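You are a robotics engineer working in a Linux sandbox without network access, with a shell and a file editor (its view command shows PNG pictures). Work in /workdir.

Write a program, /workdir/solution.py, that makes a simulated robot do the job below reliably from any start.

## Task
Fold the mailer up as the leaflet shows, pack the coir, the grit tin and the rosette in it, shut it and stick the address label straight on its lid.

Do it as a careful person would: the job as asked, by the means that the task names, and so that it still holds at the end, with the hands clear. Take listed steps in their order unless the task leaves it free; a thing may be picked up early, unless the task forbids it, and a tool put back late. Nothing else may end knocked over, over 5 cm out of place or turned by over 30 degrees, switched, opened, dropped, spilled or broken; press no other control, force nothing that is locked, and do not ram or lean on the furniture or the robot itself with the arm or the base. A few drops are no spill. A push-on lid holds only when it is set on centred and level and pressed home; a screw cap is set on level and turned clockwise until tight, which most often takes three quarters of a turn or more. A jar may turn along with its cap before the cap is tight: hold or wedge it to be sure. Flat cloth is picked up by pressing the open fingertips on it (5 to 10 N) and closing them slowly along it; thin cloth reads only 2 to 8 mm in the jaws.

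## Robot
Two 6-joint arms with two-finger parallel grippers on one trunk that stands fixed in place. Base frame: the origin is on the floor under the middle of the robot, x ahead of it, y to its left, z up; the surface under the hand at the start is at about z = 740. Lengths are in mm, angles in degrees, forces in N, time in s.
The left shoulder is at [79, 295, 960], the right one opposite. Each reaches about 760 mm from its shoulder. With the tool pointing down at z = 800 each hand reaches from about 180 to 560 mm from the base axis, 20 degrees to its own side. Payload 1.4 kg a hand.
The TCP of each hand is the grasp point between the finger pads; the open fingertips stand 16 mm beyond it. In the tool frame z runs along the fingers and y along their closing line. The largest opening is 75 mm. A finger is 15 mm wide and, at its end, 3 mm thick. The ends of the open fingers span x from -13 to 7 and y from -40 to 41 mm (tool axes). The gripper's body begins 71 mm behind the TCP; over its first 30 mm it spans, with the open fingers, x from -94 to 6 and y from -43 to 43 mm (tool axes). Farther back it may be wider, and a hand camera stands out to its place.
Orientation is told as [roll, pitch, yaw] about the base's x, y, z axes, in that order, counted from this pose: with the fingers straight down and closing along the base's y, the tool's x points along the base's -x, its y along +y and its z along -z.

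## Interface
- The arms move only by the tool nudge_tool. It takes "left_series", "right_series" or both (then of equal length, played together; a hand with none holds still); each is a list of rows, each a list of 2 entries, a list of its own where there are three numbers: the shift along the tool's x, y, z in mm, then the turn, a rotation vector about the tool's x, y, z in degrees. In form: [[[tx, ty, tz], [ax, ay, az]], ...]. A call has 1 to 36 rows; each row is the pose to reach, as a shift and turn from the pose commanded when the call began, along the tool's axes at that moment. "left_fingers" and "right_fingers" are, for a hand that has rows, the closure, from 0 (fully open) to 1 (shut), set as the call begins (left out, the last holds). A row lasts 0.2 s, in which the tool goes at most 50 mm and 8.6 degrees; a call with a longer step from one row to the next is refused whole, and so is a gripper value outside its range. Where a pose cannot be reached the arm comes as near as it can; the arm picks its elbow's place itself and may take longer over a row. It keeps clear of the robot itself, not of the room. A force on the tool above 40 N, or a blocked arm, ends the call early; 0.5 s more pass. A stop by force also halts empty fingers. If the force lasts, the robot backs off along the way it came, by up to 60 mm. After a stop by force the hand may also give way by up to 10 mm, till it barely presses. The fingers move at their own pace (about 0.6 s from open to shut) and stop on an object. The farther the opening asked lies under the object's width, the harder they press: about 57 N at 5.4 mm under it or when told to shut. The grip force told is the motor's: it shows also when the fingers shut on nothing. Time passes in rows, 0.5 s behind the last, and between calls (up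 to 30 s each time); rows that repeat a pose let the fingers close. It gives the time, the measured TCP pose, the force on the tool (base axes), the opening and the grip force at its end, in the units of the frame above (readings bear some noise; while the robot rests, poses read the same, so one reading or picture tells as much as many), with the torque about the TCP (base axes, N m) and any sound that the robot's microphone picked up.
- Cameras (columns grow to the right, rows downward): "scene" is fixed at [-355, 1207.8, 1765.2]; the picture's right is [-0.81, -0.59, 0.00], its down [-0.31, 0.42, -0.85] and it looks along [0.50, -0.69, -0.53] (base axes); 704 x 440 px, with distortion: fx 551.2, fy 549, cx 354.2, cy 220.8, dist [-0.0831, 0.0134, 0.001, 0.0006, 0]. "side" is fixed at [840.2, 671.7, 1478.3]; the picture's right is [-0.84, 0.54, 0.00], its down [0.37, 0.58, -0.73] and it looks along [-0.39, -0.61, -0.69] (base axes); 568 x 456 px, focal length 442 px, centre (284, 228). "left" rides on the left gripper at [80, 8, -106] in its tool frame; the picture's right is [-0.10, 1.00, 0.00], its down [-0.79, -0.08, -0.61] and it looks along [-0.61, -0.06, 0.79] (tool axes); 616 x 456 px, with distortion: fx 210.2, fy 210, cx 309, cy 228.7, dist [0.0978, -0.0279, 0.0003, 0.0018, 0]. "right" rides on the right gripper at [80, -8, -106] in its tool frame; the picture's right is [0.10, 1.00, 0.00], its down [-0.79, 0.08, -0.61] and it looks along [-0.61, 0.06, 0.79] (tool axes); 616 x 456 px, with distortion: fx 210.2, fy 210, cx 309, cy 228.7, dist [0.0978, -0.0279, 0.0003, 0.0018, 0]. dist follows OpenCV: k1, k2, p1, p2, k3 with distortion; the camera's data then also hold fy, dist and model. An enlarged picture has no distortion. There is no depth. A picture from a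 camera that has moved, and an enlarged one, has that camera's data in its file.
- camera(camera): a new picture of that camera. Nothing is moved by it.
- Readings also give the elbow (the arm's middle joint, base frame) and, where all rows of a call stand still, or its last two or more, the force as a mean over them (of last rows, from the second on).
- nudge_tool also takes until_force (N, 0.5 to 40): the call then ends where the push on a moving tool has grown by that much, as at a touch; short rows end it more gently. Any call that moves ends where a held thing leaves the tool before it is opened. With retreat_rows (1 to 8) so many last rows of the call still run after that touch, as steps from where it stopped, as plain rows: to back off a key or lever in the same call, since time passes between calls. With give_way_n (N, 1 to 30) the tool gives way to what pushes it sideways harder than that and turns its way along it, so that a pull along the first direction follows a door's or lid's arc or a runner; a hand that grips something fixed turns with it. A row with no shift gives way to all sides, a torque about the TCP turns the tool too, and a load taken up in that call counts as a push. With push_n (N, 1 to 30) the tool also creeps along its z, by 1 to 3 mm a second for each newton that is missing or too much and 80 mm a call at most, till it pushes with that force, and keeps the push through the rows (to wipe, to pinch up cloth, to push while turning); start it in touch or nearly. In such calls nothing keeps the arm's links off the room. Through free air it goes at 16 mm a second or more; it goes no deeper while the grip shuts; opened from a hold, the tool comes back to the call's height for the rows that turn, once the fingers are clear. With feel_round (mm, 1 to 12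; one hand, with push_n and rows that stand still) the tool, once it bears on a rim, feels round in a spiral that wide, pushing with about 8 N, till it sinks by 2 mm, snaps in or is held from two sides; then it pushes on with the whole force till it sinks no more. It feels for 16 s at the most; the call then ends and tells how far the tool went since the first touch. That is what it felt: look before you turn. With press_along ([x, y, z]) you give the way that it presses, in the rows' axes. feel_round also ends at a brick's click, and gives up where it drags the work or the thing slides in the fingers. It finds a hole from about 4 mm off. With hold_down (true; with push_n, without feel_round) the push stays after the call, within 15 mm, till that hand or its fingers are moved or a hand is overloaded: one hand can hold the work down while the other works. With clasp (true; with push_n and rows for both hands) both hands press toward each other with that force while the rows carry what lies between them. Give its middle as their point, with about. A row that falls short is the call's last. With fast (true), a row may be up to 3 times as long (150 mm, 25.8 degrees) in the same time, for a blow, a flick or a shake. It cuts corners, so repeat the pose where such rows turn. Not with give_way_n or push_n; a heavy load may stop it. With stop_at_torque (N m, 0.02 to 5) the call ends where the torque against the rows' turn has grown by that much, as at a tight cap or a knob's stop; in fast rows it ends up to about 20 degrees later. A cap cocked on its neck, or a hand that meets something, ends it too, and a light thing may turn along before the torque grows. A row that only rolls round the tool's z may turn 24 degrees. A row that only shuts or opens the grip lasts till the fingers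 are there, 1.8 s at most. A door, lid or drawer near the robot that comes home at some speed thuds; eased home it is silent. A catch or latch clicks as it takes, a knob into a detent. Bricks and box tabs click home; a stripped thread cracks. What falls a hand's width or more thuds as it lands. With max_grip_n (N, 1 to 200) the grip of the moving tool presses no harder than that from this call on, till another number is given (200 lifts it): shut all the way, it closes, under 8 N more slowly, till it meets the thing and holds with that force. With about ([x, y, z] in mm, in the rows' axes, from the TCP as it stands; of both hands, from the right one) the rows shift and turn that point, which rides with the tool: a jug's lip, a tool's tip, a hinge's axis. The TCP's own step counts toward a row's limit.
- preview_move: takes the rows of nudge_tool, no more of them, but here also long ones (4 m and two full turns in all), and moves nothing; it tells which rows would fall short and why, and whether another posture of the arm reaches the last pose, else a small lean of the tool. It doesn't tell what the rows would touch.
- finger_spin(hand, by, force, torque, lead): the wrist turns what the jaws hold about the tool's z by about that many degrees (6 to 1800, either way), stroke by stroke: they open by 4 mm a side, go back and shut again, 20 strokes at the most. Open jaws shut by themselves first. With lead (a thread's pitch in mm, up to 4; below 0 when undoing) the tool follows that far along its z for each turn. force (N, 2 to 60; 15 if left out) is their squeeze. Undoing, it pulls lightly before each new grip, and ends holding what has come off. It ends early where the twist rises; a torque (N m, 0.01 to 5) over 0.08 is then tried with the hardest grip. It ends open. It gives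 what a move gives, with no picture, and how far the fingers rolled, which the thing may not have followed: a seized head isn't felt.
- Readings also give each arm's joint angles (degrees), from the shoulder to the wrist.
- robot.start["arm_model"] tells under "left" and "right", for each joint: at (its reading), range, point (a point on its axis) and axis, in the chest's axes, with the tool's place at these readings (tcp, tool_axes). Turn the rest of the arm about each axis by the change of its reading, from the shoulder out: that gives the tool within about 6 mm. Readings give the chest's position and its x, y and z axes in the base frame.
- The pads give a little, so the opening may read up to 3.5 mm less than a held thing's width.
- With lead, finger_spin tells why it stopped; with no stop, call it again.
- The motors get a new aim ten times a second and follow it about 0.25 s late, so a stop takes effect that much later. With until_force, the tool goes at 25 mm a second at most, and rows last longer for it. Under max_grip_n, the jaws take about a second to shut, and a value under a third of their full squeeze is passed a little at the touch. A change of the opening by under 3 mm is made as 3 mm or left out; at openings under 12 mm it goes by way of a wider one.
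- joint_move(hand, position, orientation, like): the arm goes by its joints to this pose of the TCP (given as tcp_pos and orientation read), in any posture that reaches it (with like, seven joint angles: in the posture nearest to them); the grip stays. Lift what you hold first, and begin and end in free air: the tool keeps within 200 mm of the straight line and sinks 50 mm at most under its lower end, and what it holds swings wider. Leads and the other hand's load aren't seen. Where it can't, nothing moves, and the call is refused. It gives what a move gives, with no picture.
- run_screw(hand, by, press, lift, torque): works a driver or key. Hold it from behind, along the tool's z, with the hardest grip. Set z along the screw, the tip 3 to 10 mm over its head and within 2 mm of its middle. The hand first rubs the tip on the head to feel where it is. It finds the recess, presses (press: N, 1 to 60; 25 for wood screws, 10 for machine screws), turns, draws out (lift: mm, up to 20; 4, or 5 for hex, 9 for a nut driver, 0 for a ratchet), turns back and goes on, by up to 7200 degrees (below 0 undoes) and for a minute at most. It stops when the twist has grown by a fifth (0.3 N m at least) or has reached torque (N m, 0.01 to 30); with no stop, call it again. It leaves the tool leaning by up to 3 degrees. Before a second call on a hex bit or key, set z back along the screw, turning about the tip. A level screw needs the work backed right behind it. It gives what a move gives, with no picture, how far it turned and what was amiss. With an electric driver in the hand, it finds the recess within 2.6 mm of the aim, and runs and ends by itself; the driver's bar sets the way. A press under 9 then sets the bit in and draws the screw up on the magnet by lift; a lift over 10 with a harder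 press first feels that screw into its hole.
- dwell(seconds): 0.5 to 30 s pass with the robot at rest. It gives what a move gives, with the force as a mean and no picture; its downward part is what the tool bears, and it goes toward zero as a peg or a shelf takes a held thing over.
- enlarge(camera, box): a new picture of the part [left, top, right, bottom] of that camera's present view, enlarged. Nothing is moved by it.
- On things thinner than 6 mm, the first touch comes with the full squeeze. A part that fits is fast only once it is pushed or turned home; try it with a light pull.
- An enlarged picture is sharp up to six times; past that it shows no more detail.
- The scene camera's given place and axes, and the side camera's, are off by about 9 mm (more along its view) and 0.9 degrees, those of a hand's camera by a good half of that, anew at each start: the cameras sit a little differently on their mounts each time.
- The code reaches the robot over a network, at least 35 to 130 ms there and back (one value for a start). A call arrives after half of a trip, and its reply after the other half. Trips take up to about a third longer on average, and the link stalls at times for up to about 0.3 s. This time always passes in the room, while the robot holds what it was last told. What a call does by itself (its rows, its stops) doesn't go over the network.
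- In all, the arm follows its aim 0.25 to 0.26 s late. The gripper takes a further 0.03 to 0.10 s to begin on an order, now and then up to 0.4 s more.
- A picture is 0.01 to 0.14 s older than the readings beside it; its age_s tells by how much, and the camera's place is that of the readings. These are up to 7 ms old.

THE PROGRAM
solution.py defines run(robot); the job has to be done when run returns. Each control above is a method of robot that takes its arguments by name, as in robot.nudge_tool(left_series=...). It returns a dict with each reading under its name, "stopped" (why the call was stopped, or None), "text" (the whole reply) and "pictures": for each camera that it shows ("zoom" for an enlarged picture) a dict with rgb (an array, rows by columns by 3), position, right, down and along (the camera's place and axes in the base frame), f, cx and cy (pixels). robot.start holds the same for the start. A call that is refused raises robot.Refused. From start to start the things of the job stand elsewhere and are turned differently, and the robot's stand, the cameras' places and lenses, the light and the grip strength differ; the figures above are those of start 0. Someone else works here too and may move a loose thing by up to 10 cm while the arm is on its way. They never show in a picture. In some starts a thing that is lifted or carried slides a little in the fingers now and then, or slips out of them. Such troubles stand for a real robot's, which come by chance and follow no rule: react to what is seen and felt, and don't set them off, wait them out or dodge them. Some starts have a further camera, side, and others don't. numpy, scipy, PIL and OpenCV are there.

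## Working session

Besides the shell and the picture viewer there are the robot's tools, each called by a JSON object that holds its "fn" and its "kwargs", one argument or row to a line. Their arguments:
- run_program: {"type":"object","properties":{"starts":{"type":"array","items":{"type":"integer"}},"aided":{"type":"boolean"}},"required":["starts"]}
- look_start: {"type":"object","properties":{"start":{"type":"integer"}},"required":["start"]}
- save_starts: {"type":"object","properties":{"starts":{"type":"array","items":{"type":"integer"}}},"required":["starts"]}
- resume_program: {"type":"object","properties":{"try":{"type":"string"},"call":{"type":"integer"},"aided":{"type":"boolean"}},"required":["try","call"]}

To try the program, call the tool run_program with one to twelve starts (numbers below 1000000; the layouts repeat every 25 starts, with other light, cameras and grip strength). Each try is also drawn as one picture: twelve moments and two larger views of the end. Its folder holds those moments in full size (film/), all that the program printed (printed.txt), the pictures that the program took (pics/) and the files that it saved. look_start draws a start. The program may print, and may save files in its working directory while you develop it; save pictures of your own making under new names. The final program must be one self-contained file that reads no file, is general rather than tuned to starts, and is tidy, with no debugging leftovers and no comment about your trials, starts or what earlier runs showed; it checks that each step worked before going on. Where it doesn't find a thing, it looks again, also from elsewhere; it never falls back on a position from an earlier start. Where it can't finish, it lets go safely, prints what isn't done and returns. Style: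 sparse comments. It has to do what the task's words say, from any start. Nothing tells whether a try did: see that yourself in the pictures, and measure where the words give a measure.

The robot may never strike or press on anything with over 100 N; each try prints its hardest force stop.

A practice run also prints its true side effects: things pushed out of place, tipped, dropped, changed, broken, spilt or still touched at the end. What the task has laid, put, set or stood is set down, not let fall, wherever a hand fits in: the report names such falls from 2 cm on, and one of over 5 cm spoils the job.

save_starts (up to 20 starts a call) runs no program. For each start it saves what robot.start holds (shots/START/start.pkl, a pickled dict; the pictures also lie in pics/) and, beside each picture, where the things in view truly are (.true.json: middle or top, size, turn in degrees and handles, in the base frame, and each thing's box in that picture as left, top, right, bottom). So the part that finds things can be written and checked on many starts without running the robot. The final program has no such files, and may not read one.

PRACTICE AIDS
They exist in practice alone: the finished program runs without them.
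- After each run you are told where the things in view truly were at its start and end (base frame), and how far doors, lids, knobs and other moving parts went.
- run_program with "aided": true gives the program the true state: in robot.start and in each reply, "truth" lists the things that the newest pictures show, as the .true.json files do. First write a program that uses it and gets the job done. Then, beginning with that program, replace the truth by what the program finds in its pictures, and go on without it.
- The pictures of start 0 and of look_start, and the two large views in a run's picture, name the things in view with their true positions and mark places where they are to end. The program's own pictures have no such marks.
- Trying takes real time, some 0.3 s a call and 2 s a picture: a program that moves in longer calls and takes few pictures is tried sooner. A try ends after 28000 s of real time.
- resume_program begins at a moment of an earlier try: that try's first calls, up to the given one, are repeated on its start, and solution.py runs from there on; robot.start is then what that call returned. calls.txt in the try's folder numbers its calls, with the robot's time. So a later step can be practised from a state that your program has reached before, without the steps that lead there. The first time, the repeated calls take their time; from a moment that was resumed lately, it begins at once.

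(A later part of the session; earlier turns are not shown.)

```bash
cd /workdir && cat bot.py eye.py
```

```text
from see import *
import re
JOINTS=[0,1,3,4,5,6]
def lean(ahead=0,out=0):
    "Direction from fingertip to wrist for a lean away from the robot and outward."
    return unit([np.tan(np.radians(ahead)),np.tan(np.radians(out)),1])
def slant(rise,around): return vec(cd(rise)*sd(around),cd(rise)*cd(around),sd(rise))
def heading(c):
    "The camera's side of the hand: 0 is outward, -90 is toward the robot."
    return vec(sd(c),cd(c),0)
class Frame:
    "A place on the table. Each hand sees it mirrored: a runs away from the robot and b outward."
    def __init__(s,x,y,yaw):
        s.o=vec(x,y,TABLE); s.yaw=yaw; s.R=rv((0,0,yaw))
    def axes(s,h): return s.R*(1,SG[h],1)
    def __call__(s,h,tip,up=UP,cam=-90,at=TIP,pad=None):
        A=s.axes(h); T=axes(-A@up,A@(heading(cam) if np.isscalar(cam) else vec(*cam))); p=s.o+A@vec(*tip)-T@at
        if pad is not None: p=p-T[:,1]*np.sign(T[:,1]@A@vec(*pad))*norm(pad)
        return p,T
    def local(s,h,X): return s.axes(h).T@(X-s.o)
    def moved(s,a=0,b=0,turn=0): return Frame(*(s.o+s.R@(a,b,0))[:2],s.yaw+turn)
def reading(r,h):
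    T=Rotation.from_euler('xyz',r[h+'_orientation'],degrees=True).as_matrix()@DOWN
    return vec(*r[h+'_tcp_pos']),T,vec(*r[h+'_joint angles'])[JOINTS]
class Shot:
    "A hand's picture, with the camera's place in the tool's axes."
    def __init__(s,h,picture,r):
        s.h=h; s.cam=Cam(picture); p,T,s.q=reading(r,h); s.mount=T.T@(s.cam.o-p),T.T@s.cam.R
    def place(s,err):
        p,T=true_pose(s.h,s.q,err)
        return p+T@(s.mount[0]+err[12:15]),T@rv(err[15:])@s.mount[1]
    def view(s,err):
        s.cam.o,s.cam.R=s.place(err[s.h])
        return s.cam
def calibrate(sights,tips,blank):
    "Both arms' errors and the blank's place, from where each picture shows the blank and the fingertips."
    def unpack(z): return {L:z[:18]*SPREAD,R:z[18:36]*SPREAD},Mailer(blank.o+(*z[36:38]*30,0),rv(UP*z[38]*5)@blank.R)
    def misfit(z):
        err,box=unpack(z); out=[]
        for shot,o,Q in sights:
            o1,Q1=shot.place(err[shot.h]); d=np.r_[(box.o+box.R@(o+160*Q[:,2])-o1-160*Q1[:,2])/.9,np.degrees(cv2.Rodrigues(box.R@Q@Q1.T)[0][:,0])/.22]
            out+=list(d/np.sqrt(1+norm(d)/4))
        for shot,rays,points in tips:
            e=err[shot.h]; d=(points-shot.mount[0]-e[12:15])@rv(e[15:])@shot.mount[1]; d=(d[:,:2]/d[:,2:]-rays).ravel()*300
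            out+=list(d/np.sqrt(1+norm(d)/4))
        return np.r_[out,z]
    best=least_squares(misfit,np.zeros(39),method='lm',ftol=1e-4)
    return *unpack(best.x),norm(best.fun[:6*len(sights)].reshape(-1,6),1)
def sight(shot,box):
    return shot,box.R.T@(shot.cam.o-box.o),box.R.T@shot.cam.R
def tip_sight(shot,width):
    points=vec((6.2,-2-width/2,16),(6.2,2+width/2,16)) if width>10 else vec((5.9,0,16))
    cam=shot.cam; found=fingertips(cam,cam.px((points-shot.mount[0])@shot.mount[1]@cam.R.T+cam.o))
    return [] if found is None else [(shot,(cam.ray(found)@cam.R)[:,:2],points)]
class Failed(Exception):
    "A step did not work."
def need(fine,trouble):
    if not fine: raise Failed(trouble)
def lifted(pose,z): return pose[0]+UP*z,pose[1]
def drawn(pose,back): return pose[0]-pose[1][:,2]*back,pose[1]
def turned(pose,pivot,turn): return pivot+rv(turn)@(pose[0]-pivot),rv(turn)@pose[1]
def carried(pose,M,T): return T.o+T.R@M.R.T@(pose[0]-M.o),T.R@M.R.T@pose[1]
def margin(h,*poses): return min(ik(h,*pose)[1] for pose in poses)
class Bot:
    "The two arms, commanded and read in true poses."
    def __init__(s,robot):
        s.robot=robot; s.last=robot.start; s.err={h:np.zeros(18) for h in SG}; s.cmd={}; s.pressed={}; s.stop=None; s.misfit=[]; s.seen={}
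        s.sync(L,R)
    def call(s,name,**kw):
        r=getattr(s.robot,name)(**kw)
        if 'left_tcp_pos' in r: s.last=r
        return r
    def pose(s,h):
        p,T,q=reading(s.last,h); P,_,T0=fk(h,q); p1,T1=true_pose(h,q,s.err[h])
        return p+p1-P[6],T1@T0.T@T
    def tip(s,h,at=TIP):
        p,T=s.pose(h)
        return p+T@at
    def force(s,h): return vec(*s.last.get(h+'_mean force',s.last[h+'_wrist_force']))
    def width(s,h): return s.last[h+'_grip_width']
    def sync(s,*hands):
        for h in hands: s.cmd[h]=s.pose(h)
    def recalibrate(s,sights,tips,blank):
        s.err,blank,s.misfit=calibrate(sights,tips,blank); s.sync(L,R)
        return blank
    def level(s,h): s.cmd[h]=np.r_[s.cmd[h][0][:2],s.pose(h)[0][2]],s.cmd[h][1]
    def send(s,rows,jaws=None,along=None,**options):
        "Plays poses; tells whether all of them were played."
        for i in range(0,len(next(iter(rows.values()))),36):
            args=dict(options)
            for h in rows:
                p0,T0=read_pose(h,s.cmd[h],s.err[h]); poses=[read_pose(h,row,s.err[h]) for row in rows[h][i:i+36]]
                args[h+'_series']=[[(T0.T@(p-p0)).round(3).tolist(),logR(T0.T@T).round(3).tolist()] for p,T in poses]
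                if jaws and h in jaws: args[h+'_fingers']=1-jaws[h]/75
                if along is not None: args['press_along']=(s.cmd[h][1].T@unit(along)).round(4).tolist()
                s.cmd[h]=rows[h][i:i+36][-1]
            r=s.call('nudge_tool',**args); s.stop=r['stopped'] or ('out of reach' if 'out of reach' in r['text'] else None)
            if s.stop:
                s.sync(*rows); s.row=i+int((re.findall(r'row (\d+)',r['text']) or [1])[0])
                return False
        return True
    def insist(s,ways,jaws=None,**options):
        "A move that goes on when card gives way between the fingers."
        for _ in range(3):
            if s.go(ways,jaws,**options) or 'left the tool' not in s.stop: break
    def go(s,ways,jaws=None,step=25,turn=6,rest=0,**options):
        "Moves the hands together through their lists of poses, and passes over those that are out of reach."
        ways={h:[s.cmd[h]]+(w if isinstance(w,list) else [w]) for h,w in ways.items()}; rows={h:[] for h in ways}; leg=[]
        for k in range(1,max(map(len,ways.values()))):
            legs={h:(w[min(k-1,len(w)-1)],w[min(k,len(w)-1)]) for h,w in ways.items()}
            n=1+int(max(max(norm(b[0]-a[0])/step,norm(logR(a[1].T@b[1]))/turn) for a,b in legs.values())); leg+=[k]*n
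            for h,(a,b) in legs.items():
                d=logR(a[1].T@b[1]); rows[h]+=[(a[0]+(b[0]-a[0])*i/n,a[1]@rv(d*i/n)) for i in range(1,n+1)]
        if s.send({h:w+w[-1:]*rest for h,w in rows.items()},jaws,**options): return True
        k=leg[min(s.row,len(leg))-1]
        return s.stop=='out of reach' and k<leg[-1] and s.go({h:w[k+1:] or w[-1:] for h,w in ways.items()},jaws,step,turn,rest,**options)
    def leave(s,h,way,**options):
        "A move that has to take a hand clear of the card."
        s.go({h:way},**options); end=way[-1] if isinstance(way,list) else way
        need(norm(s.pose(h)[0]-end[0])<30,'the '+h+' hand did not get clear')
    def travel(s,goals,jaws=None,step=35):
        "Nearly straight moves in free air on which the wrists turn as their joints do."
        def between(h,k):
            (p0,T0),(p1,T1)=s.cmd[h],goals[h]; P,_,T=fk(h,ik(h,p0,T0)[0]*(1-k)+ik(h,p1,T1)[0]*k); p=p0+(p1-p0)*k
            return p if margin(h,(p,T))>4 else P[6],T
        for _ in range(2):
            if s.go({h:[between(h,k) for k in (.25,.5,.75)]+[goals[h]] for h in goals},jaws,step,8,1): return s.settle(*goals,tries=1,tol=7)
            if s.stop!='out of reach': break
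        need(all(norm(s.cmd[h][0]-p)<15 for h,(p,T) in goals.items()),'a hand did not get through: '+s.stop)
    def reaches(s,h,pose):
        p0,T0=read_pose(h,s.cmd[h],s.err[h]); q0,q1=ik(h,p0,T0)[0],ik(h,*read_pose(h,pose,s.err[h]))[0]
        rows=[fk(h,q0+(q1-q0)*k) for k in (.25,.5,.75,1)]
        text=s.call('preview_move',**{h+'_series':[[(T0.T@(P[6]-p0)).tolist(),logR(T0.T@T).tolist()] for P,_,T in rows]})['text']
        return 'row 4' not in text
    def shift(s,ways,jaws=None,**options):
        return s.send({h:[(s.cmd[h][0]+d,s.cmd[h][1]) for d in ds] for h,ds in ways.items()},jaws,**options)
    def jaws(s,h,width,rows=2,**options): return s.shift({h:[0*UP]*rows},{h:width},**options)
    def settle(s,*hands,tries=2,tol=1.2):
        "Takes out what a hand in free air stands off its command."
        goal=dict(s.cmd)
        for _ in range(tries):
            off={h:goal[h][0]-s.pose(h)[0] for h in hands}
            if max(map(norm,off.values()))<tol: break
            if not s.shift({h:[d*min(.8,12/(norm(d)+1e-9))]*2 for h,d in off.items()}): return
        s.cmd.update(goal)
    def turn(s,h,axis,angle,at,step=3,**options):
        p,T=s.cmd[h]; n=int(abs(angle)/step)+1
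        return s.send({h:[turned((p,T),p+T@at,axis*angle*min(1,i/n)) for i in range(1,n+2)]},**options)
    def feel(s,h,force=8):
        "Lowers the hand till it stands on something."
        for rows in (5,3,3,3,3,3):
            z=s.tip(h)[2]; s.shift({h:[0*UP]*rows},push_n=force,along=-UP)
            if z-s.tip(h)[2]<1 or s.force(h)[2]>force+1: break
        s.level(h)
    def hold(s,h,force=22):
        s.feel(h); s.pressed[h]=0*UP; more=force-8
        for _ in range(3):
            d=give(h,s.pose(h),-UP*more,TIP); n=int(norm(d)/8)+1; s.pressed[h]=s.pressed[h]+d
            s.shift({h:[d*min(1,i/n) for i in range(1,n+2)]}); more=force+2-s.force(h)[2]
            if more<5: break
    def unhold(s,h,away=50*UP):
        d=-s.pressed.pop(h,0*UP); s.shift({h:[d/2,d,d]+[d+away*i/3 for i in (1,2,3,3)]}); s.sync(h)
    @property
    def place(s): return Frame(*s.box.o[:2],np.degrees(np.arctan2(-s.box.R[0,1],s.box.R[1,1])))
    def expect(s,place=None,**angles):
        "Tells the model of the mailer what has been done to it."
        if place: s.box=Mailer(place.o,place.R,s.box.A)
        s.box.A.update({n.replace('_',' '):a for n,a in angles.items()})
    def shot(s,h):
        r=s.call('camera',camera=h)
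        return Shot(h,r['pictures'][h],s.last)
def give(h,pose,force,at):
    "How far the command has to lead for a fingertip to push with this force."
    P,A,T=fk(h,ik(h,*pose)[0]); J=np.cross(A,(P[6]+T@at-P[:6])/1000).T
    return 1000*J@(J.T@force/STIFFNESS)
def lead(h,pose,force,at=EDGE): return pose[0]+give(h,pose,force,at),pose[1]
from bot import *
VIEWS=[((-20,120,130),(-10,10),-90),((30,130,110),(-5,20),0),((-40,130,110),(-35,10),-45),((20,120,120),(-25,15),-160),((70,130,130),(-4,5),-60),((-50,130,120),(-5,38),-90)]
def parked(h): return vec(300,SG[h]*300,930),DOWN
def park(B,*hands,jaws=None):
    B.go({h:lifted(B.cmd[h],max(0,890-B.cmd[h][0][2])) for h in hands},step=35)
    B.travel({h:parked(h) for h in hands},jaws)
def seen(found): return found[2]>40 and found[1]>.27*found[2]
def fit_blank(cam,blank):
    "The blank as a badly known camera sees it."
    spread=about(blank,cam.o,8,3); best=fit(cam,blank,spread)
    for u,v in [(1,0),(-1,0),(0,1),(0,-1),(1,1),(-1,-1),(1,-1),(-1,1)]:
        if best[1]>max(30,.36*best[2]): break
        best=max(best,fit(cam,moved(blank,spread[:,3:]@(cam.R@(u,v,0))*1.2),spread),key=lambda f:f[1])
    return best
def find_blank(B):
    cams=[B.shot(h).view(B.err) for h in SG]+[Cam(B.call('camera',camera='scene')['pictures']['scene'])]
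    found=[(fit(cam,guess,about(guess,cam.o,8,2)),guess) for cam in cams for guess in blank_guesses(cam)]
    best,guess=max(found,key=lambda f:f[0][1])
    print('blank',guess.o,best[1:])  #D
    return guess if seen(best) else None
def survey(B):
    "Finds the flat blank and learns from pictures of it how far the arms' readings are off."
    park(B,L,R,jaws={L:75,R:75}); tips=[t for h in SG for t in tip_sight(B.shot(h),B.width(h))]
    for attempt in range(4):
        blank=find_blank(B)
        if blank is None:
            B.travel({h:(vec(260+40*attempt,SG[h]*(150+30*attempt),980),DOWN) for h in SG}); continue
        W=Frame(np.clip(blank.o[0],350,400),np.clip(blank.o[1],-30,50),0); sights=[]
        for i in range(len(VIEWS)):
            views={L:VIEWS[i],R:VIEWS[i-2]}
            B.travel({h:W(h,tip,lean(*up),cam) for h,(tip,up,cam) in views.items()},{L:0,R:0})
            for h in SG:
                shot=B.shot(h); tips+=tip_sight(shot,0); found=fit_blank(shot.view(B.err),blank)
                print(h,i,'%.0f/%d'%found[1:],end=' ')  #D
                if seen(found): sights.append(sight(shot,found[0]))
            if sights: blank=B.recalibrate(sights,tips,blank)
        good={h:sum(s.h==h and e<4 for (s,_,_),e in zip(sights,B.misfit)) for h in SG}
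        print(good,B.misfit)  #D
        if min(good.values())>3 and sum(good.values())>=len(sights)-1: return blank
        B.err={h:np.zeros(18) for h in SG}; B.sync(L,R); park(B,L,R)
    raise Failed('the blank was not found')
def lookout(M,h): return M(h,(-55,215,170),lean(-8,20))
def search(cam,box,tilt,loose):
    "Tries places all around the one where the mailer was."
    guesses=[moved(box,np.r_[x,y,0,0,0,turn,np.zeros(len(NAMES)-1)]) for x in range(-110,111,22) for y in range(-110,111,22) for turn in (-20,-10,0,10,20) if x*x+y*y<125**2]
    rough=[fit(cam,guess,about(guess,guess.o,10,4)[:,[0,1,5]],(7,3.5)) for guess in guesses]
    return max((follow(cam,f[0],5,tilt,**loose) for f in sorted(rough,key=lambda f:.2*f[2]-f[1])[:4]),key=lambda f:f[1])
def look(B,h,shift=8,tilt=0,free=True,**loose):
    "Brings the model of the mailer up to date from a hand's picture; a free hand may look from elsewhere."
    for attempt in range(3):
        cam=B.shot(h).view(B.err); box,share,_=follow(cam,B.box,shift,tilt,**loose)
        B.judge(h,cam,shift,tilt,loose,box,share)  #D
        if share<.27: box,share,_=search(cam,B.box,tilt,loose)
        if share>=.27:
            B.box=box
            return B.place
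        if not free: break
        B.go({h:lifted(B.cmd[h],max(0,900-B.cmd[h][0][2]))}); B.travel({h:lifted(lookout(B.place.moved(-25*attempt),h),25*attempt)})
    raise Failed('the mailer is not to be seen as it should be')
def approach(B,h,pose,jaws=None,**spread):
    "Goes to a pose by the mailer and looks from there, till the mailer is seen to stay put."
    for _ in range(4):
        goal=pose(B.place); B.travel({h:goal},None if jaws is None else {h:jaws}); M=look(B,h,**spread)
        if norm(pose(M)[0]-B.cmd[h][0])<25: return M
    raise Failed('the mailer does not stay put')
def review(B,h,jaws=None,**spread): return approach(B,h,lambda M:lookout(M,h),jaws,**spread)
ROOM=Frame(0,0,0)
FOOT={'coir':9,'grit tin':9,'rosette':9,'label':75}
def spy(cam,name,foot,near=None,within=135):
    "The thing's place in this picture, or None."
    found=[(misfit,v) for misfit,v in find(cam,name,TABLE+foot) if misfit<(4.5 if name=='rosette' else 2.4)]
    if near is not None: found=[(misfit+norm(v[:2]-near.o[:2])/80,v) for misfit,v in found if norm(v[:2]-near.o[:2])<within]
    return Frame(*min(found,key=lambda f:f[0])[1]) if found else None
def scout(B,h,*names):
    "Looks over a hand's side of the table, from one place after another, till the things are found."
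    missing=list(names)
    for x,y,pitch in ((390,390,20),(440,300,10),(370,490,25),(330,380,0),(430,160,15),(460,420,30),(320,220,0)):
        B.travel({h:ROOM(h,(x,y,195),lean(-pitch,0))},{h:0}); cam=B.shot(h).view(B.err)
        for name in list(missing):
            place=spy(cam,name,FOOT[name],B.seen.get(name),300)
            B.judge_thing(name,place,cam)  #D
            if place: B.seen[name]=place; missing.remove(name)
        if not missing: return
    raise Failed('not found: '+', '.join(missing))
def close_in(B,h,name,pose,jaws):
    "Goes to a pose by a thing and looks from there, till the thing is seen to stay put."
    for _ in range(5):
        was=B.seen[name]; B.travel({h:pose(was)},{h:jaws}); cam=B.shot(h).view(B.err); place=spy(cam,name,FOOT[name],was)
        B.judge_thing(name,place,cam)  #D
        if place is None: B.go({h:lifted(B.cmd[h],max(0,900-B.cmd[h][0][2]))}); scout(B,h,name); continue
        B.seen[name]=place
        if norm(place.o-was.o)<25: return place
    raise Failed('the '+name+' does not stay put')
def obstacles(B):
    "Points on the upper rims of the feeder, the board and the goods."
    def rim(F,a,b,z): return [F.o+F.R@(u*a/2,v*b/2,z) for u in np.linspace(-1,1,9) for v in np.linspace(-1,1,9) if max(abs(u),abs(v))==1]
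    row=B.seen['rosette'].o-B.seen['coir'].o; board=Frame(*B.seen['grit tin'].o[:2],np.degrees(np.arctan2(row[1],row[0])))
    return np.array(rim(B.seen['label'].moved(38),120,118,77)+rim(board,260,100,9)+[p for name in FOOT if name!='label' for p in rim(Frame(*B.seen[name].o[:2],board.yaw),48,60,42)])
```

```bash
cd /workdir && cat see.py kin.py
```

```text
from kin import *
class Cam:
    def __init__(s,p):
        s.rgb=p['rgb']; s.o=vec(*p['position'])
        s.R=Rotation.from_matrix(np.stack([p['right'],p['down'],p['along']],1)).as_matrix()
        s.f=vec(p['f'],p.get('fy',p['f'])); s.c=vec(p['cx'],p['cy']); s.dist=vec(*p.get('dist',[0]*5))
        I=np.log(s.rgb.astype(np.float32)+12); s.tone=I.mean(2); s.warm=I[...,0]-I[...,2]
        grey=(cv2.blur(s.warm,(3,3))<.2)&(s.tone<4.8)
        s.arm=cv2.dilate(cv2.morphologyEx(grey.astype(np.uint8),cv2.MORPH_OPEN,np.ones((7,7))),np.ones((9,9)))
        s.img=np.dstack([s.tone,1.6*cv2.GaussianBlur(s.warm,(0,0),.7),s.arm.astype(np.float32)])
    def px(s,X):
        d=(X-s.o)@s.R; z=np.maximum(d[...,2],1); x,y=np.clip(d[...,0]/z,-1.9,1.9),np.clip(d[...,1]/z,-1.9,1.9)
        k1,k2,p1,p2,k3=s.dist; r=np.minimum(x*x+y*y,3.2); g=1+k1*r+k2*r*r+k3*r**3
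        return np.stack([x*g+2*p1*x*y+p2*(r+2*x*x),y*g+p1*(r+2*y*y)+2*p2*x*y],-1)*s.f+s.c
    def ray(s,uv):
        K=np.array([[s.f[0],0,s.c[0]],[0,s.f[1],s.c[1]],[0,0,1]])
        n=cv2.undistortPointsIter(np.array(uv,float).reshape(-1,1,2),K,s.dist,None,None,(3,40,1e-8))[:,0]
        return (np.c_[n,np.ones(len(n))]@s.R.T).reshape(*np.shape(uv)[:-1],3)
    def on(s,uv,z): r=s.ray(uv); return s.o+r*(z-s.o[2])/r[...,2:]
    def at(s,uv,img=None):
        m=uv.reshape(len(uv),-1,2).astype(np.float32); img=s.img if img is None else img
        v=cv2.remap(img,m[...,0],m[...,1],cv2.INTER_LINEAR,borderValue=(0,0,1) if img is s.img else 0)
        return v.reshape(*uv.shape[:-1],*img.shape[2:])
def mirrored(P): return P+[(a,-b) for a,b in P[::-1]]
# name: parent, a point of the hinge, its axis, the flat outline
PARTS={'base':(None,(0,0),(0,1,0),mirrored([(-64,103),(64,103)])),
 'front':('base',(-64,0),(0,1,0),mirrored([(-133.5,100),(-64,100)])),
 'back':('base',(64,0),(0,-1,0),mirrored([(64,100),(133,100)])),
 'lid':('back',(133,0),(0,-1,0),mirrored([(133,93),(258,93)])),
 'tuck':('lid',(258,0),(0,-1,0),mirrored([(258,87),(298,87),(309,84),(317,76),(320,65)]))}
for g,k in ((1,'left'),(-1,'right')):
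    for n,(parent,b,P) in {
        'front ear':('front',100,[(-67,100),(-67,157),(-71,161),(-116,161),(-128.5,136),(-131,100)]),
        'back ear':('back',100,[(67,100),(67,157),(71,161),(116,161),(128.5,136),(131,100)]),
        'wing':('lid',93,[(135,93),(136,100),(144,117),(161,137),(188,154),(230,154),(251,93)]),
        'outer':('base',103,[(-66,103),(-66,173),(66,173),(66,103)]),
        'top':(k+' outer',172,[(-63,172),(-63,179),(63,179),(63,172)]),
        'inner':(k+' top',179,[(-62,179),(-58.5,246),(58.5,246),(62,179)])}.items():
        PARTS[k+' '+n]=(parent,(0,g*b),(g,0,0),[(a,g*v) for a,v in P])
NAMES=list(PARTS)
def chain(n): return [n]+chain(PARTS[n][0]) if n else []
MOVES=np.array([[m in chain(n) for m in NAMES] for n in NAMES])
CUT,CREASE,SLOT=0,1,2
def edgelets():
    E=[]
    def add(i,u,v,kind,out):
        n=max(1,round(np.linalg.norm(v-u)/13))
        E.extend(np.r_[i,kind,u+(v-u)*(j+.5)/n,0,(v-u)/n,0,out,0] for j in range(n))
    def along(n,u,v): return all(abs(np.cross(np.r_[w-PARTS[n][1],0],PARTS[n][2])[2])<1.5 for w in (u,v))
    for i,n in enumerate(NAMES):
        P=np.array(PARTS[n][3],float)
        for u,v in zip(P,np.roll(P,-1,0)):
            out=unit([u[1]-v[1],v[0]-u[0]]); out*=np.sign(out@(u-P.mean(0)))
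            if i and along(n,u,v): add(i,u,v,CREASE,out)
            elif np.linalg.norm(u-v)>7.5 and not any(PARTS[m][0]==n and along(m,u,v) for m in NAMES): add(i,u,v,CUT,out)
    for a in (-34,34):
        for b in (-96.7,96.7):
            add(0,vec(a-12,b),vec(a+12,b),SLOT,vec(0,1))
            for e in (-1,1): add(0,vec(a+13.2*e,b-1.2),vec(a+13.2*e,b+1.2),CUT,vec(-e,0))
    E=np.array(E)
    return E[:,0].astype(int),E[:,1].astype(int),E[:,2:5],E[:,5:8],E[:,8:]
PANEL,KIND,MID,SPAN,OUT=edgelets()
def sides(P):
    P=np.array(P,float); N=(np.roll(P,-1,0)-P)[:,::-1]*(1,-1); N/=np.linalg.norm(N,axis=1)[:,None]
    N*=np.sign(((P-P.mean(0))*N).sum(1))[:,None]
    return N,(N*P).sum(1)
SIDES=[sides(PARTS[n][3]) for n in NAMES]
class Mailer:
    def __init__(s,o,R,A={}): s.o=vec(*o); s.R=np.array(R); s.A={n:A.get(n,0.) for n in NAMES}
    def copy(s): return Mailer(s.o,s.R,s.A)
    def panels(s):
        P={}
        for n,(parent,p,axis,_) in PARTS.items():
            Rp,tp=P[parent] if parent else (s.R,s.o+1.5*s.R[:,2]); Q=rv(vec(*axis)*s.A[n]); p=vec(*p,0)
            P[n]=Rp@Q,tp+Rp@(p-Q@p)
        return np.array([v[0] for v in P.values()]),np.array([v[1] for v in P.values()])
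    def edges(s,eye):
        "middles and spans of the edge pieces, on the faces that are turned to the eye"
        Q,t=s.panels(); Qe=Q[PANEL]; turn=lambda V:np.einsum('nij,nj->ni',Qe,V)
        X=turn(MID)+t[PANEL]; N=Qe[:,:,2]
        return X+1.5*N*np.sign(((eye-X)*N).sum(1))[:,None],turn(SPAN)
    def hidden(s,eye,X,slack=5):
        out=np.zeros(len(X),bool); far=np.linalg.norm(X-eye,axis=1)
        for Q,t,(N,c) in zip(*s.panels(),SIDES):
            e=(eye-t)@Q; x=(X-t)@Q; k=e[2]/(e[2]-x[:,2]+1e-9); hit=e[:2]+(x[:,:2]-e[:2])*k[:,None]
            out|=(k>0)&((1-k)*far>slack)&(abs(x[:,2])>1.6)&((hit@N.T-c).max(1)<1.5)
        return out
def smooth(P,sigma,order=0):
    return gaussian_filter1d(P,sigma,1,order=order,mode='nearest')
def profiles(cam,box,reach):
    "for each visible edge piece, how much the picture looks like it at each distance across it"
    X,T=box.edges(cam.o); U=cam.px(X[:,None]+T[:,None]*np.linspace(-.4,.4,7)[:,None]); u=U[:,3]; t=U[:,6]-U[:,0]
    size=np.linalg.norm(t,axis=1); n=t[:,::-1]*(1,-1)/(size[:,None]+1e-9); H,W=cam.tone.shape
    ok=~box.hidden(cam.o,X)&(abs(u-(W/2,H/2))<(W/2-4,H/2-4)).all(1)&((X-cam.o)@cam.R[:,2]>30)&(size>.5)
    i=np.flatnonzero(ok); d=np.arange(-reach,reach+.1,.5)
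    if not len(i): return i,u[i],n[i],d,np.zeros((0,len(d))),0
    P=cam.at(U[i,None]+n[i,None,None]*d[:,None,None]).mean(2)
    step=2*np.linalg.norm(smooth(P[...,:2],1.6,1),axis=2)
    scale=np.linalg.norm(cam.px(X[i]+box.panels()[0][PANEL[i]].transpose(0,2,1)[:,0]*OUT[i,:1]+box.panels()[0][PANEL[i]].transpose(0,2,1)[:,1]*OUT[i,1:2])-u[i],axis=1)
    widths=np.array([2.5,4,6,9]); pick=abs(np.log(widths/(4.5*scale[:,None]+1e-3))).argmin(1)
    valley=np.stack([w*w*smooth(P[...,0],w,2) for w in widths])[pick,np.arange(len(i))]
    flat=(KIND[i]==SLOT)|(KIND[i]==CREASE)&(abs(np.array(list(box.A.values())))[PANEL[i]]<15)
    g=np.where(flat[:,None],np.maximum(valley,0)/np.where(KIND[i]==SLOT,.12,.02)[:,None],step/.05)
    peak=(g>=np.roll(g,1,1))&(g>np.roll(g,-1,1))&(smooth(P[...,2],2)<.02)
    apart=u[i,None]-u[i]; across=abs((apart*n[i]).sum(2)); along=abs((apart*t[i]).sum(2))/size[i]
    piled=((across<2.5)&(along<.3*(size[i]+size[i,None]))&(abs(n[i]@n[i].T)>.9)).sum(1)
    return i,u[i],n[i],d,peak*g*g/(1+g*g)*(np.minimum(1,.3+size[i]/8)/piled)[:,None],((cam.at(u[i,None])[:,0,2]<.1)/piled).sum()
def twists(box,X,i):
    "motion of points of the panels for a unit of each of the mailer's parameters"
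    Q,t=box.panels(); J=np.zeros((len(X),3,5+len(NAMES))); J[:,:,:3]=np.eye(3)
    for k in range(3): J[:,:,3+k]=np.cross(np.eye(3)[k],X-box.o)*np.pi/180
    for k,n in enumerate(NAMES[1:],1):
        J[:,:,5+k]=np.cross(Q[k]@PARTS[n][2],X-t[k]-Q[k]@(*PARTS[n][1],0))*np.pi/180*MOVES[PANEL[i],k][:,None]
    return J
def grad(cam,X,n): return np.stack([((cam.px(X+e*.1)-cam.px(X))*n).sum(1)*10 for e in np.eye(3)],1)
def fit(cam,box,B,sigmas=(6,4,2.5,1.5,1,.8),z=None):
    """Moves the mailer onto the picture's edges. The columns of B are the changes of
    (x, y, z, turn about x, y, z, hinge angles) that one standard deviation allows."""
    z=np.zeros(B.shape[1]) if z is None else z; now=moved(box,B@z)
    for sigma in sigmas:
        i,u,n,d,g,count=profiles(cam,now,int(2.5*sigma+8))
        if len(i)<8: return box,0.,0
        X=now.edges(cam.o)[0][i]; J=np.einsum('ni,nij->nj',grad(cam,X,n),twists(now,X,i))@B; z0=z
        for _ in range(6):
            w=g*np.exp(-.5*((d-(J@(z-z0))[:,None])/sigma)**2); total=w.sum(1)
            aim=(w@d)/(total+1e-9)+J@z0; k=total/(total+.3)/max(sigma,1.5)**2
            z=np.linalg.solve(J.T*k@J+np.eye(len(z)),J.T*k@aim)
        now=moved(box,B@z)
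    good=(g*np.exp(-.5*((d-(J@(z-z0))[:,None])/sigma)**2)).max(1)
    now.info=J.T*k@J; now.good=(i,good); now.z=z; now.res=aim-J@z; now.u=u
    return now,good.sum()-z@z/4,count
def moved(box,v): return Mailer(box.o+v[:3],rv(v[3:6])@box.R,{n:box.A[n]+a for n,a in zip(NAMES,np.r_[0,v[6:]])})
def about(box,point,shift,turn):
    "parameter changes for shifts and for turns about a point"
    B=np.zeros((5+len(NAMES),6)); B[:3,:3]=np.eye(3)*shift; B[3:6,3:]=np.eye(3)*turn
    B[:3,3:]=np.cross(np.eye(3),box.o-point).T*np.radians(turn)
    return B
def likeness(cam,box):
    i,u,n,d,g,count=profiles(cam,box,6)
    return (g*np.exp(-d*d/4)).max(1,initial=0).sum()-.15*count
def follow(cam,box,shift=8,tilt=0,**loose):
    """The mailer as a picture shows it, from a guess that may be off by the given spreads.
    Also gives the share of edges found and the spread that is left to each angle."""
    hinges=[loose.get(n.replace(' ','_'),1.5) for n in NAMES[1:]]; rigid=about(box,box.o,1,1)*(shift,shift,2*tilt,tilt,tilt,shift/2.5)
    B=np.c_[about(box,cam.o,1,.3),rigid,np.eye(5+len(NAMES))[:,6:]*hinges]; e=np.eye(B.shape[1])
    def worth(z): return likeness(cam,moved(box,B@z))-z@z/4
    def refine(z,sigmas):
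        now=fit(cam,box,B,sigmas,z)[0]
        return getattr(now,'z',z)
    starts=[0*e[0]]+[g*e[k] for k in (6,7,9,10,11) for g in (-1.3,1.3) if norm(B[:,k])>2]
    z=max((refine(z,(6,3.5,2,1.2)) for z in starts),key=worth)
    for _ in range(2):
        for k,spread in enumerate(hinges,12):
            if spread>4:
                best=max((z+e[k]*(v-z[k]) for v in np.arange(-2.6,2.7,max(3/spread,.09))),key=worth)
                if abs(best[k]-z[k])*spread>2: z=max(z,refine(best,(2,1.2)),key=worth)
        z=max(z,refine(z,(4,2.5,1.5,1)),key=worth)
    now,score,count=fit(cam,box,B,(1,.8),z)
    if not count: return box,0,None
    doubt=np.sqrt(np.diag(B[:,6:]@np.linalg.inv(now.info+e)[6:,6:]@B[:,6:].T))
    found=moved(box,B[:,6:]@now.z[6:]); found.good=now.good  #D
    return found,score/(count+20),doubt
def draw(cam,box,scale=1):
    im=cv2.resize(cam.rgb,None,fx=scale,fy=scale,interpolation=cv2.INTER_CUBIC); X,T=box.edges(cam.o); ok=~box.hidden(cam.o,X)&((X-cam.o)@cam.R[:,2]>30)
    good=dict(zip(*box.good)) if hasattr(box,'good') else {}
    for j in np.flatnonzero(ok):
        a,b=(cam.px(X[j]+np.outer([-.25,.25],T[j]))+.5)*scale-.5
        cv2.line(im,tuple((a*16).astype(int)),tuple((b*16).astype(int)),(0,255,0) if good.get(j,0)>.3 else (255,0,255),1,cv2.LINE_AA,4)
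    return im
def fingertips(cam,guess):
    "where the dark fingers end in a hand's picture, near the guessed pixels"
    out=[]; k=4
    for u in np.round(guess).astype(int):
        crop=cam.rgb[u[1]-30:u[1]+45,u[0]-40:u[0]+40].astype(np.float32)
        red=cv2.resize(cv2.GaussianBlur(crop[...,0],(0,0),.6),None,fx=k,fy=k,interpolation=cv2.INTER_CUBIC)
        level=(np.percentile(red[-60:],8)+np.median(red[:160]))/2
        for _ in range(2):
            dark=cv2.morphologyEx((red<level).astype(np.uint8),cv2.MORPH_OPEN,np.ones((7,7)))
            n,label=cv2.connectedComponents(dark); low=label[-1][label[-1]>0]
            if not len(low): return None
            ys,xs=np.nonzero(label==np.bincount(low).argmax()); y=ys.min(); x=xs[ys<y+3*k].mean()
            if y<4*k or not 8*k<x<72*k: return None
            level=(np.percentile(red[y+5*k:y+20*k,int(x)-3*k:int(x)+3*k],15)+np.median(red[y-4*k:y+4*k,int(x)-8*k:int(x)+8*k]))/2
        out.append(u+(-40,-30)+(vec(x,y-.5)+.5)/k-.5)
    return np.array(out)
def overhead(cam,z,x,y,step,img=None):
    "The picture laid on the level plane at z; rows run along x and columns along y."
    X,Y=np.meshgrid(np.arange(*x,step),np.arange(*y,step),indexing='ij'); P=np.dstack([X,Y,X*0+z])
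    return cam.at(np.where(((P-cam.o)@cam.R[:,2]>20)[...,None],cam.px(P),-9),img)
def blank_guesses(cam,count=3):
    "Places at which the outline of the flat blank parts greyer card from warmer wood."
    V=cv2.resize(overhead(cam,TABLE+3,(0,900),(-500,600),2.),None,fx=.5,fy=.5,interpolation=cv2.INTER_AREA)
    G=np.dstack(np.gradient(cv2.GaussianBlur(V[...,1],(0,0),1.2))); G*=(cv2.dilate(V[...,2],np.ones((3,3)))<.1)[...,None]/(norm(G,2)[...,None]+.03)
    G=cv2.GaussianBlur(G.astype(np.float32),(0,0),1); found=[]; cut=(KIND==CUT)&(PANEL>0)
    for yaw in range(-48,49,3):
        Q=rv((0,0,yaw))[:2,:2]; K=np.zeros((171,171,2),np.float32); i=np.round(MID[cut,:2]@Q.T/4).astype(int)+85
        np.add.at(K,(i[:,0],i[:,1]),OUT[cut,:2]@Q.T)
        S=sum(cv2.filter2D(G[...,c],-1,K[...,c],borderType=cv2.BORDER_CONSTANT) for c in (0,1))[50:145,70:190]
        r,c=np.unravel_index(S.argmax(),S.shape); found.append((S.max(),201+4*r,-219+4*c,yaw))
    best=[]
    for f in sorted(found)[::-1]:
        if all(norm(vec(*f[1:])-b[1:])>12 for b in best): best.append(f)
    return [Mailer((x,y,TABLE),rv((0,0,yaw))) for _,x,y,yaw in best[:count]]
def ring(r,z): return [(r*cd(a),r*sd(a),z) for a in range(0,360,15)]
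def slab(a,b,*heights): return [(u*a/2,v*b/2,z) for u in (-1,1) for v in (-1,1) for z in heights]
SHAPES={'coir':vec(*slab(64,44,1,22)),'grit tin':vec(*ring(25,22)),'rosette':vec(*ring(25,21),*ring(13,31),*ring(14,8)),'label':vec(*slab(92,100,0))}
FAN=vec(*ring(1,0))[:,:2]
def blobs(cam,name):
    "Outlines of the patches that have a thing's colour, judged against the wood's."
    I=np.log(cv2.GaussianBlur(cam.rgb,(0,0),.7)+12.); r,g,b=(I-np.median(I[cam.warm>=min(.5,cam.warm.max())],0)).transpose(2,0,1); green=g-.6*r-.4*b
    masks=[green>.14] if name=='coir' else [green<-.11] if name=='rosette' else [(b-r>.34)&(b>v)&(green<.2) for v in (-.1,.2,.5)]
    for mask in masks:
        mask=cv2.morphologyEx(mask.astype(np.uint8),cv2.MORPH_OPEN,np.ones((2,2)),anchor=(0,0))
        mask=cv2.morphologyEx(np.roll(mask,(1,1),(0,1)),cv2.MORPH_CLOSE,np.ones((3,3)))
        yield from (c[:,0] for c in cv2.findContours(mask,cv2.RETR_EXTERNAL,cv2.CHAIN_APPROX_NONE)[0] if len(c)>20)
def find(cam,name,z):
    "Places (x, y, yaw) at which a thing that stands at height z fits the picture, each with its misfit in mm."
    shape=SHAPES[name]; found=[]
    def outline(v): return cam.px(shape@rv((0,0,v[2])).T+(*v[:2],z))
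    for blob in blobs(cam,name):
        X=cam.on(blob.mean(0),z+shape[:,2].mean()); scale=norm(X-cam.o)/cam.f[0]; reach=(blob@FAN.T).max(0)
        if not (120<X[0]<780 and abs(X[1])<760 and (X-cam.o)@cam.R[:,2]>0): continue
        if not .5<cv2.contourArea(cv2.convexHull(blob))/cv2.contourArea(cv2.convexHull(outline((*X[:2],0)).astype(np.float32)))<1.7: continue
        def misfit(v): return np.r_[((outline(v)@FAN.T).max(0)+v[3]-reach)*scale,v[3]*2]
        turns={'coir':(0,45,90,135),'label':(-25,25)}.get(name,(0,))
        best=min((least_squares(misfit,(*X[:2],yaw,0),loss='soft_l1',x_scale=(1,1,1,.5),max_nfev=25) for yaw in turns),key=lambda f:f.cost)
        found.append((np.sqrt(np.mean(best.fun**2)),best.x[:3]))
    return sorted(found,key=lambda f:f[0])
import numpy as np, cv2
from scipy.spatial.transform import Rotation
from scipy.optimize import least_squares
from scipy.ndimage import gaussian_filter1d
L,R='left','right'
SG={L:1,R:-1}
OTHER={L:R,R:L}
TABLE=740.
def vec(*v): return np.array(v,float)
def norm(v,axis=None): return np.linalg.norm(v,axis=axis)
def unit(v): return np.asarray(v,float)/norm(v)
def sd(a): return np.sin(np.radians(a))
def cd(a): return np.cos(np.radians(a))
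def rv(v): return cv2.Rodrigues(np.radians(vec(*v)))[0]
def logR(Q): return np.degrees(Rotation.from_matrix(Q).as_rotvec())
UP=vec(0,0,1)
DOWN=np.diag([-1.,1,-1])
TIP=vec(1,0,16)
EDGE=vec(7,0,16)
LIMITS=vec((-148,173),(-88,118),(2,175),(-88,88),(2,178),(-118,118))
STIFFNESS=vec(280,400,400,25,15,10)
def fk(h,q):
    "Points and axes of the six joints, then the TCP, and the tool's axes."
    y=300*SG[h]
    P=vec((60,y,919),(80,y,960),(80,y,1224),(325,y,1284),(325,y,1210),(325,y,1174.7),(281,y,1043.7))
    A=vec((0,0,-SG[h]),(0,1,0),(0,1,0),(0,1,0),(SG[h],0,0),(0,0,SG[h])); T=DOWN
    for i,angle in enumerate(q-vec(0,0,90,90,90,0)):
        Q=rv(A[i]*angle); P[i+1:]=P[i]+(P[i+1:]-P[i])@Q.T; A[i+1:]=A[i+1:]@Q.T; T=Q@T
    return P,A,T
def ik(h,p,T):
    "Joint angles for a pose, and the margin that is left to the limits."
    W=p+T@(-44,0,-166.3)-(60,300*SG[h],960); az=np.degrees(np.arctan2(W[1],W[0])); Q=rv((0,0,-az)); W=Q@W; T=Q@T
    pitch=np.degrees(np.arctan2(-T[0,2],-T[2,2])); side=np.degrees(np.arcsin(np.clip(T[1,2],-1,1)))
    x,z=W[0]-20+74*sd(pitch),W[2]+74*cd(pitch); upper,fore,far=264,np.hypot(245,60),np.hypot(x,z)
    bend=np.degrees(np.arccos(np.clip((far**2-upper**2-fore**2)/(2*upper*fore),-1,1)))
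    q2=np.degrees(np.arctan2(x,z)-np.arctan2(fore*sd(bend),upper+fore*cd(bend))); q3=bend+13.76
    Q=(rv((0,pitch,0))@rv((side,0,0))).T@T@DOWN
    q=vec(-SG[h]*az,q2,q3,180+pitch-q2-q3,90+SG[h]*side,SG[h]*np.degrees(np.arctan2(Q[1,0],Q[0,0])))
    return q,min((q-LIMITS[:,0]).min(),(LIMITS[:,1]-q).min(),(upper+fore-far)/2)
def axes(z,x):
    z=unit(z); x=unit(x-z*(x@z))
    return np.stack([x,np.cross(z,x),z],1)
# An arm's errors: joint offsets, shift and turn of its foot, shift and turn of its camera.
SPREAD=np.repeat([1.,2.5,4,.6,7,.5],3)
def true_pose(h,q,err):
    P,A,T=fk(h,q); sag=np.zeros(6)
    sag[3:5]=.0045*np.cross(A[3:5],P[6]+T@(-35,0,-95)-P[3:5])@-UP
    P,A,T=fk(h,q+err[:6]+sag); Q=rv(err[9:12])
    return P[1]+err[6:9]+Q@(P[6]-P[1]),Q@T
def read_pose(h,pose,err):
    "What the readings show when the tool truly is at this pose."
    p,T=pose
    for _ in range(2):
        q=ik(h,p,T)[0]; P,A,T0=fk(h,q); p1,T1=true_pose(h,q,err); p,T=pose[0]+P[6]-p1,T0@T1.T@pose[1]
    return p,T
```

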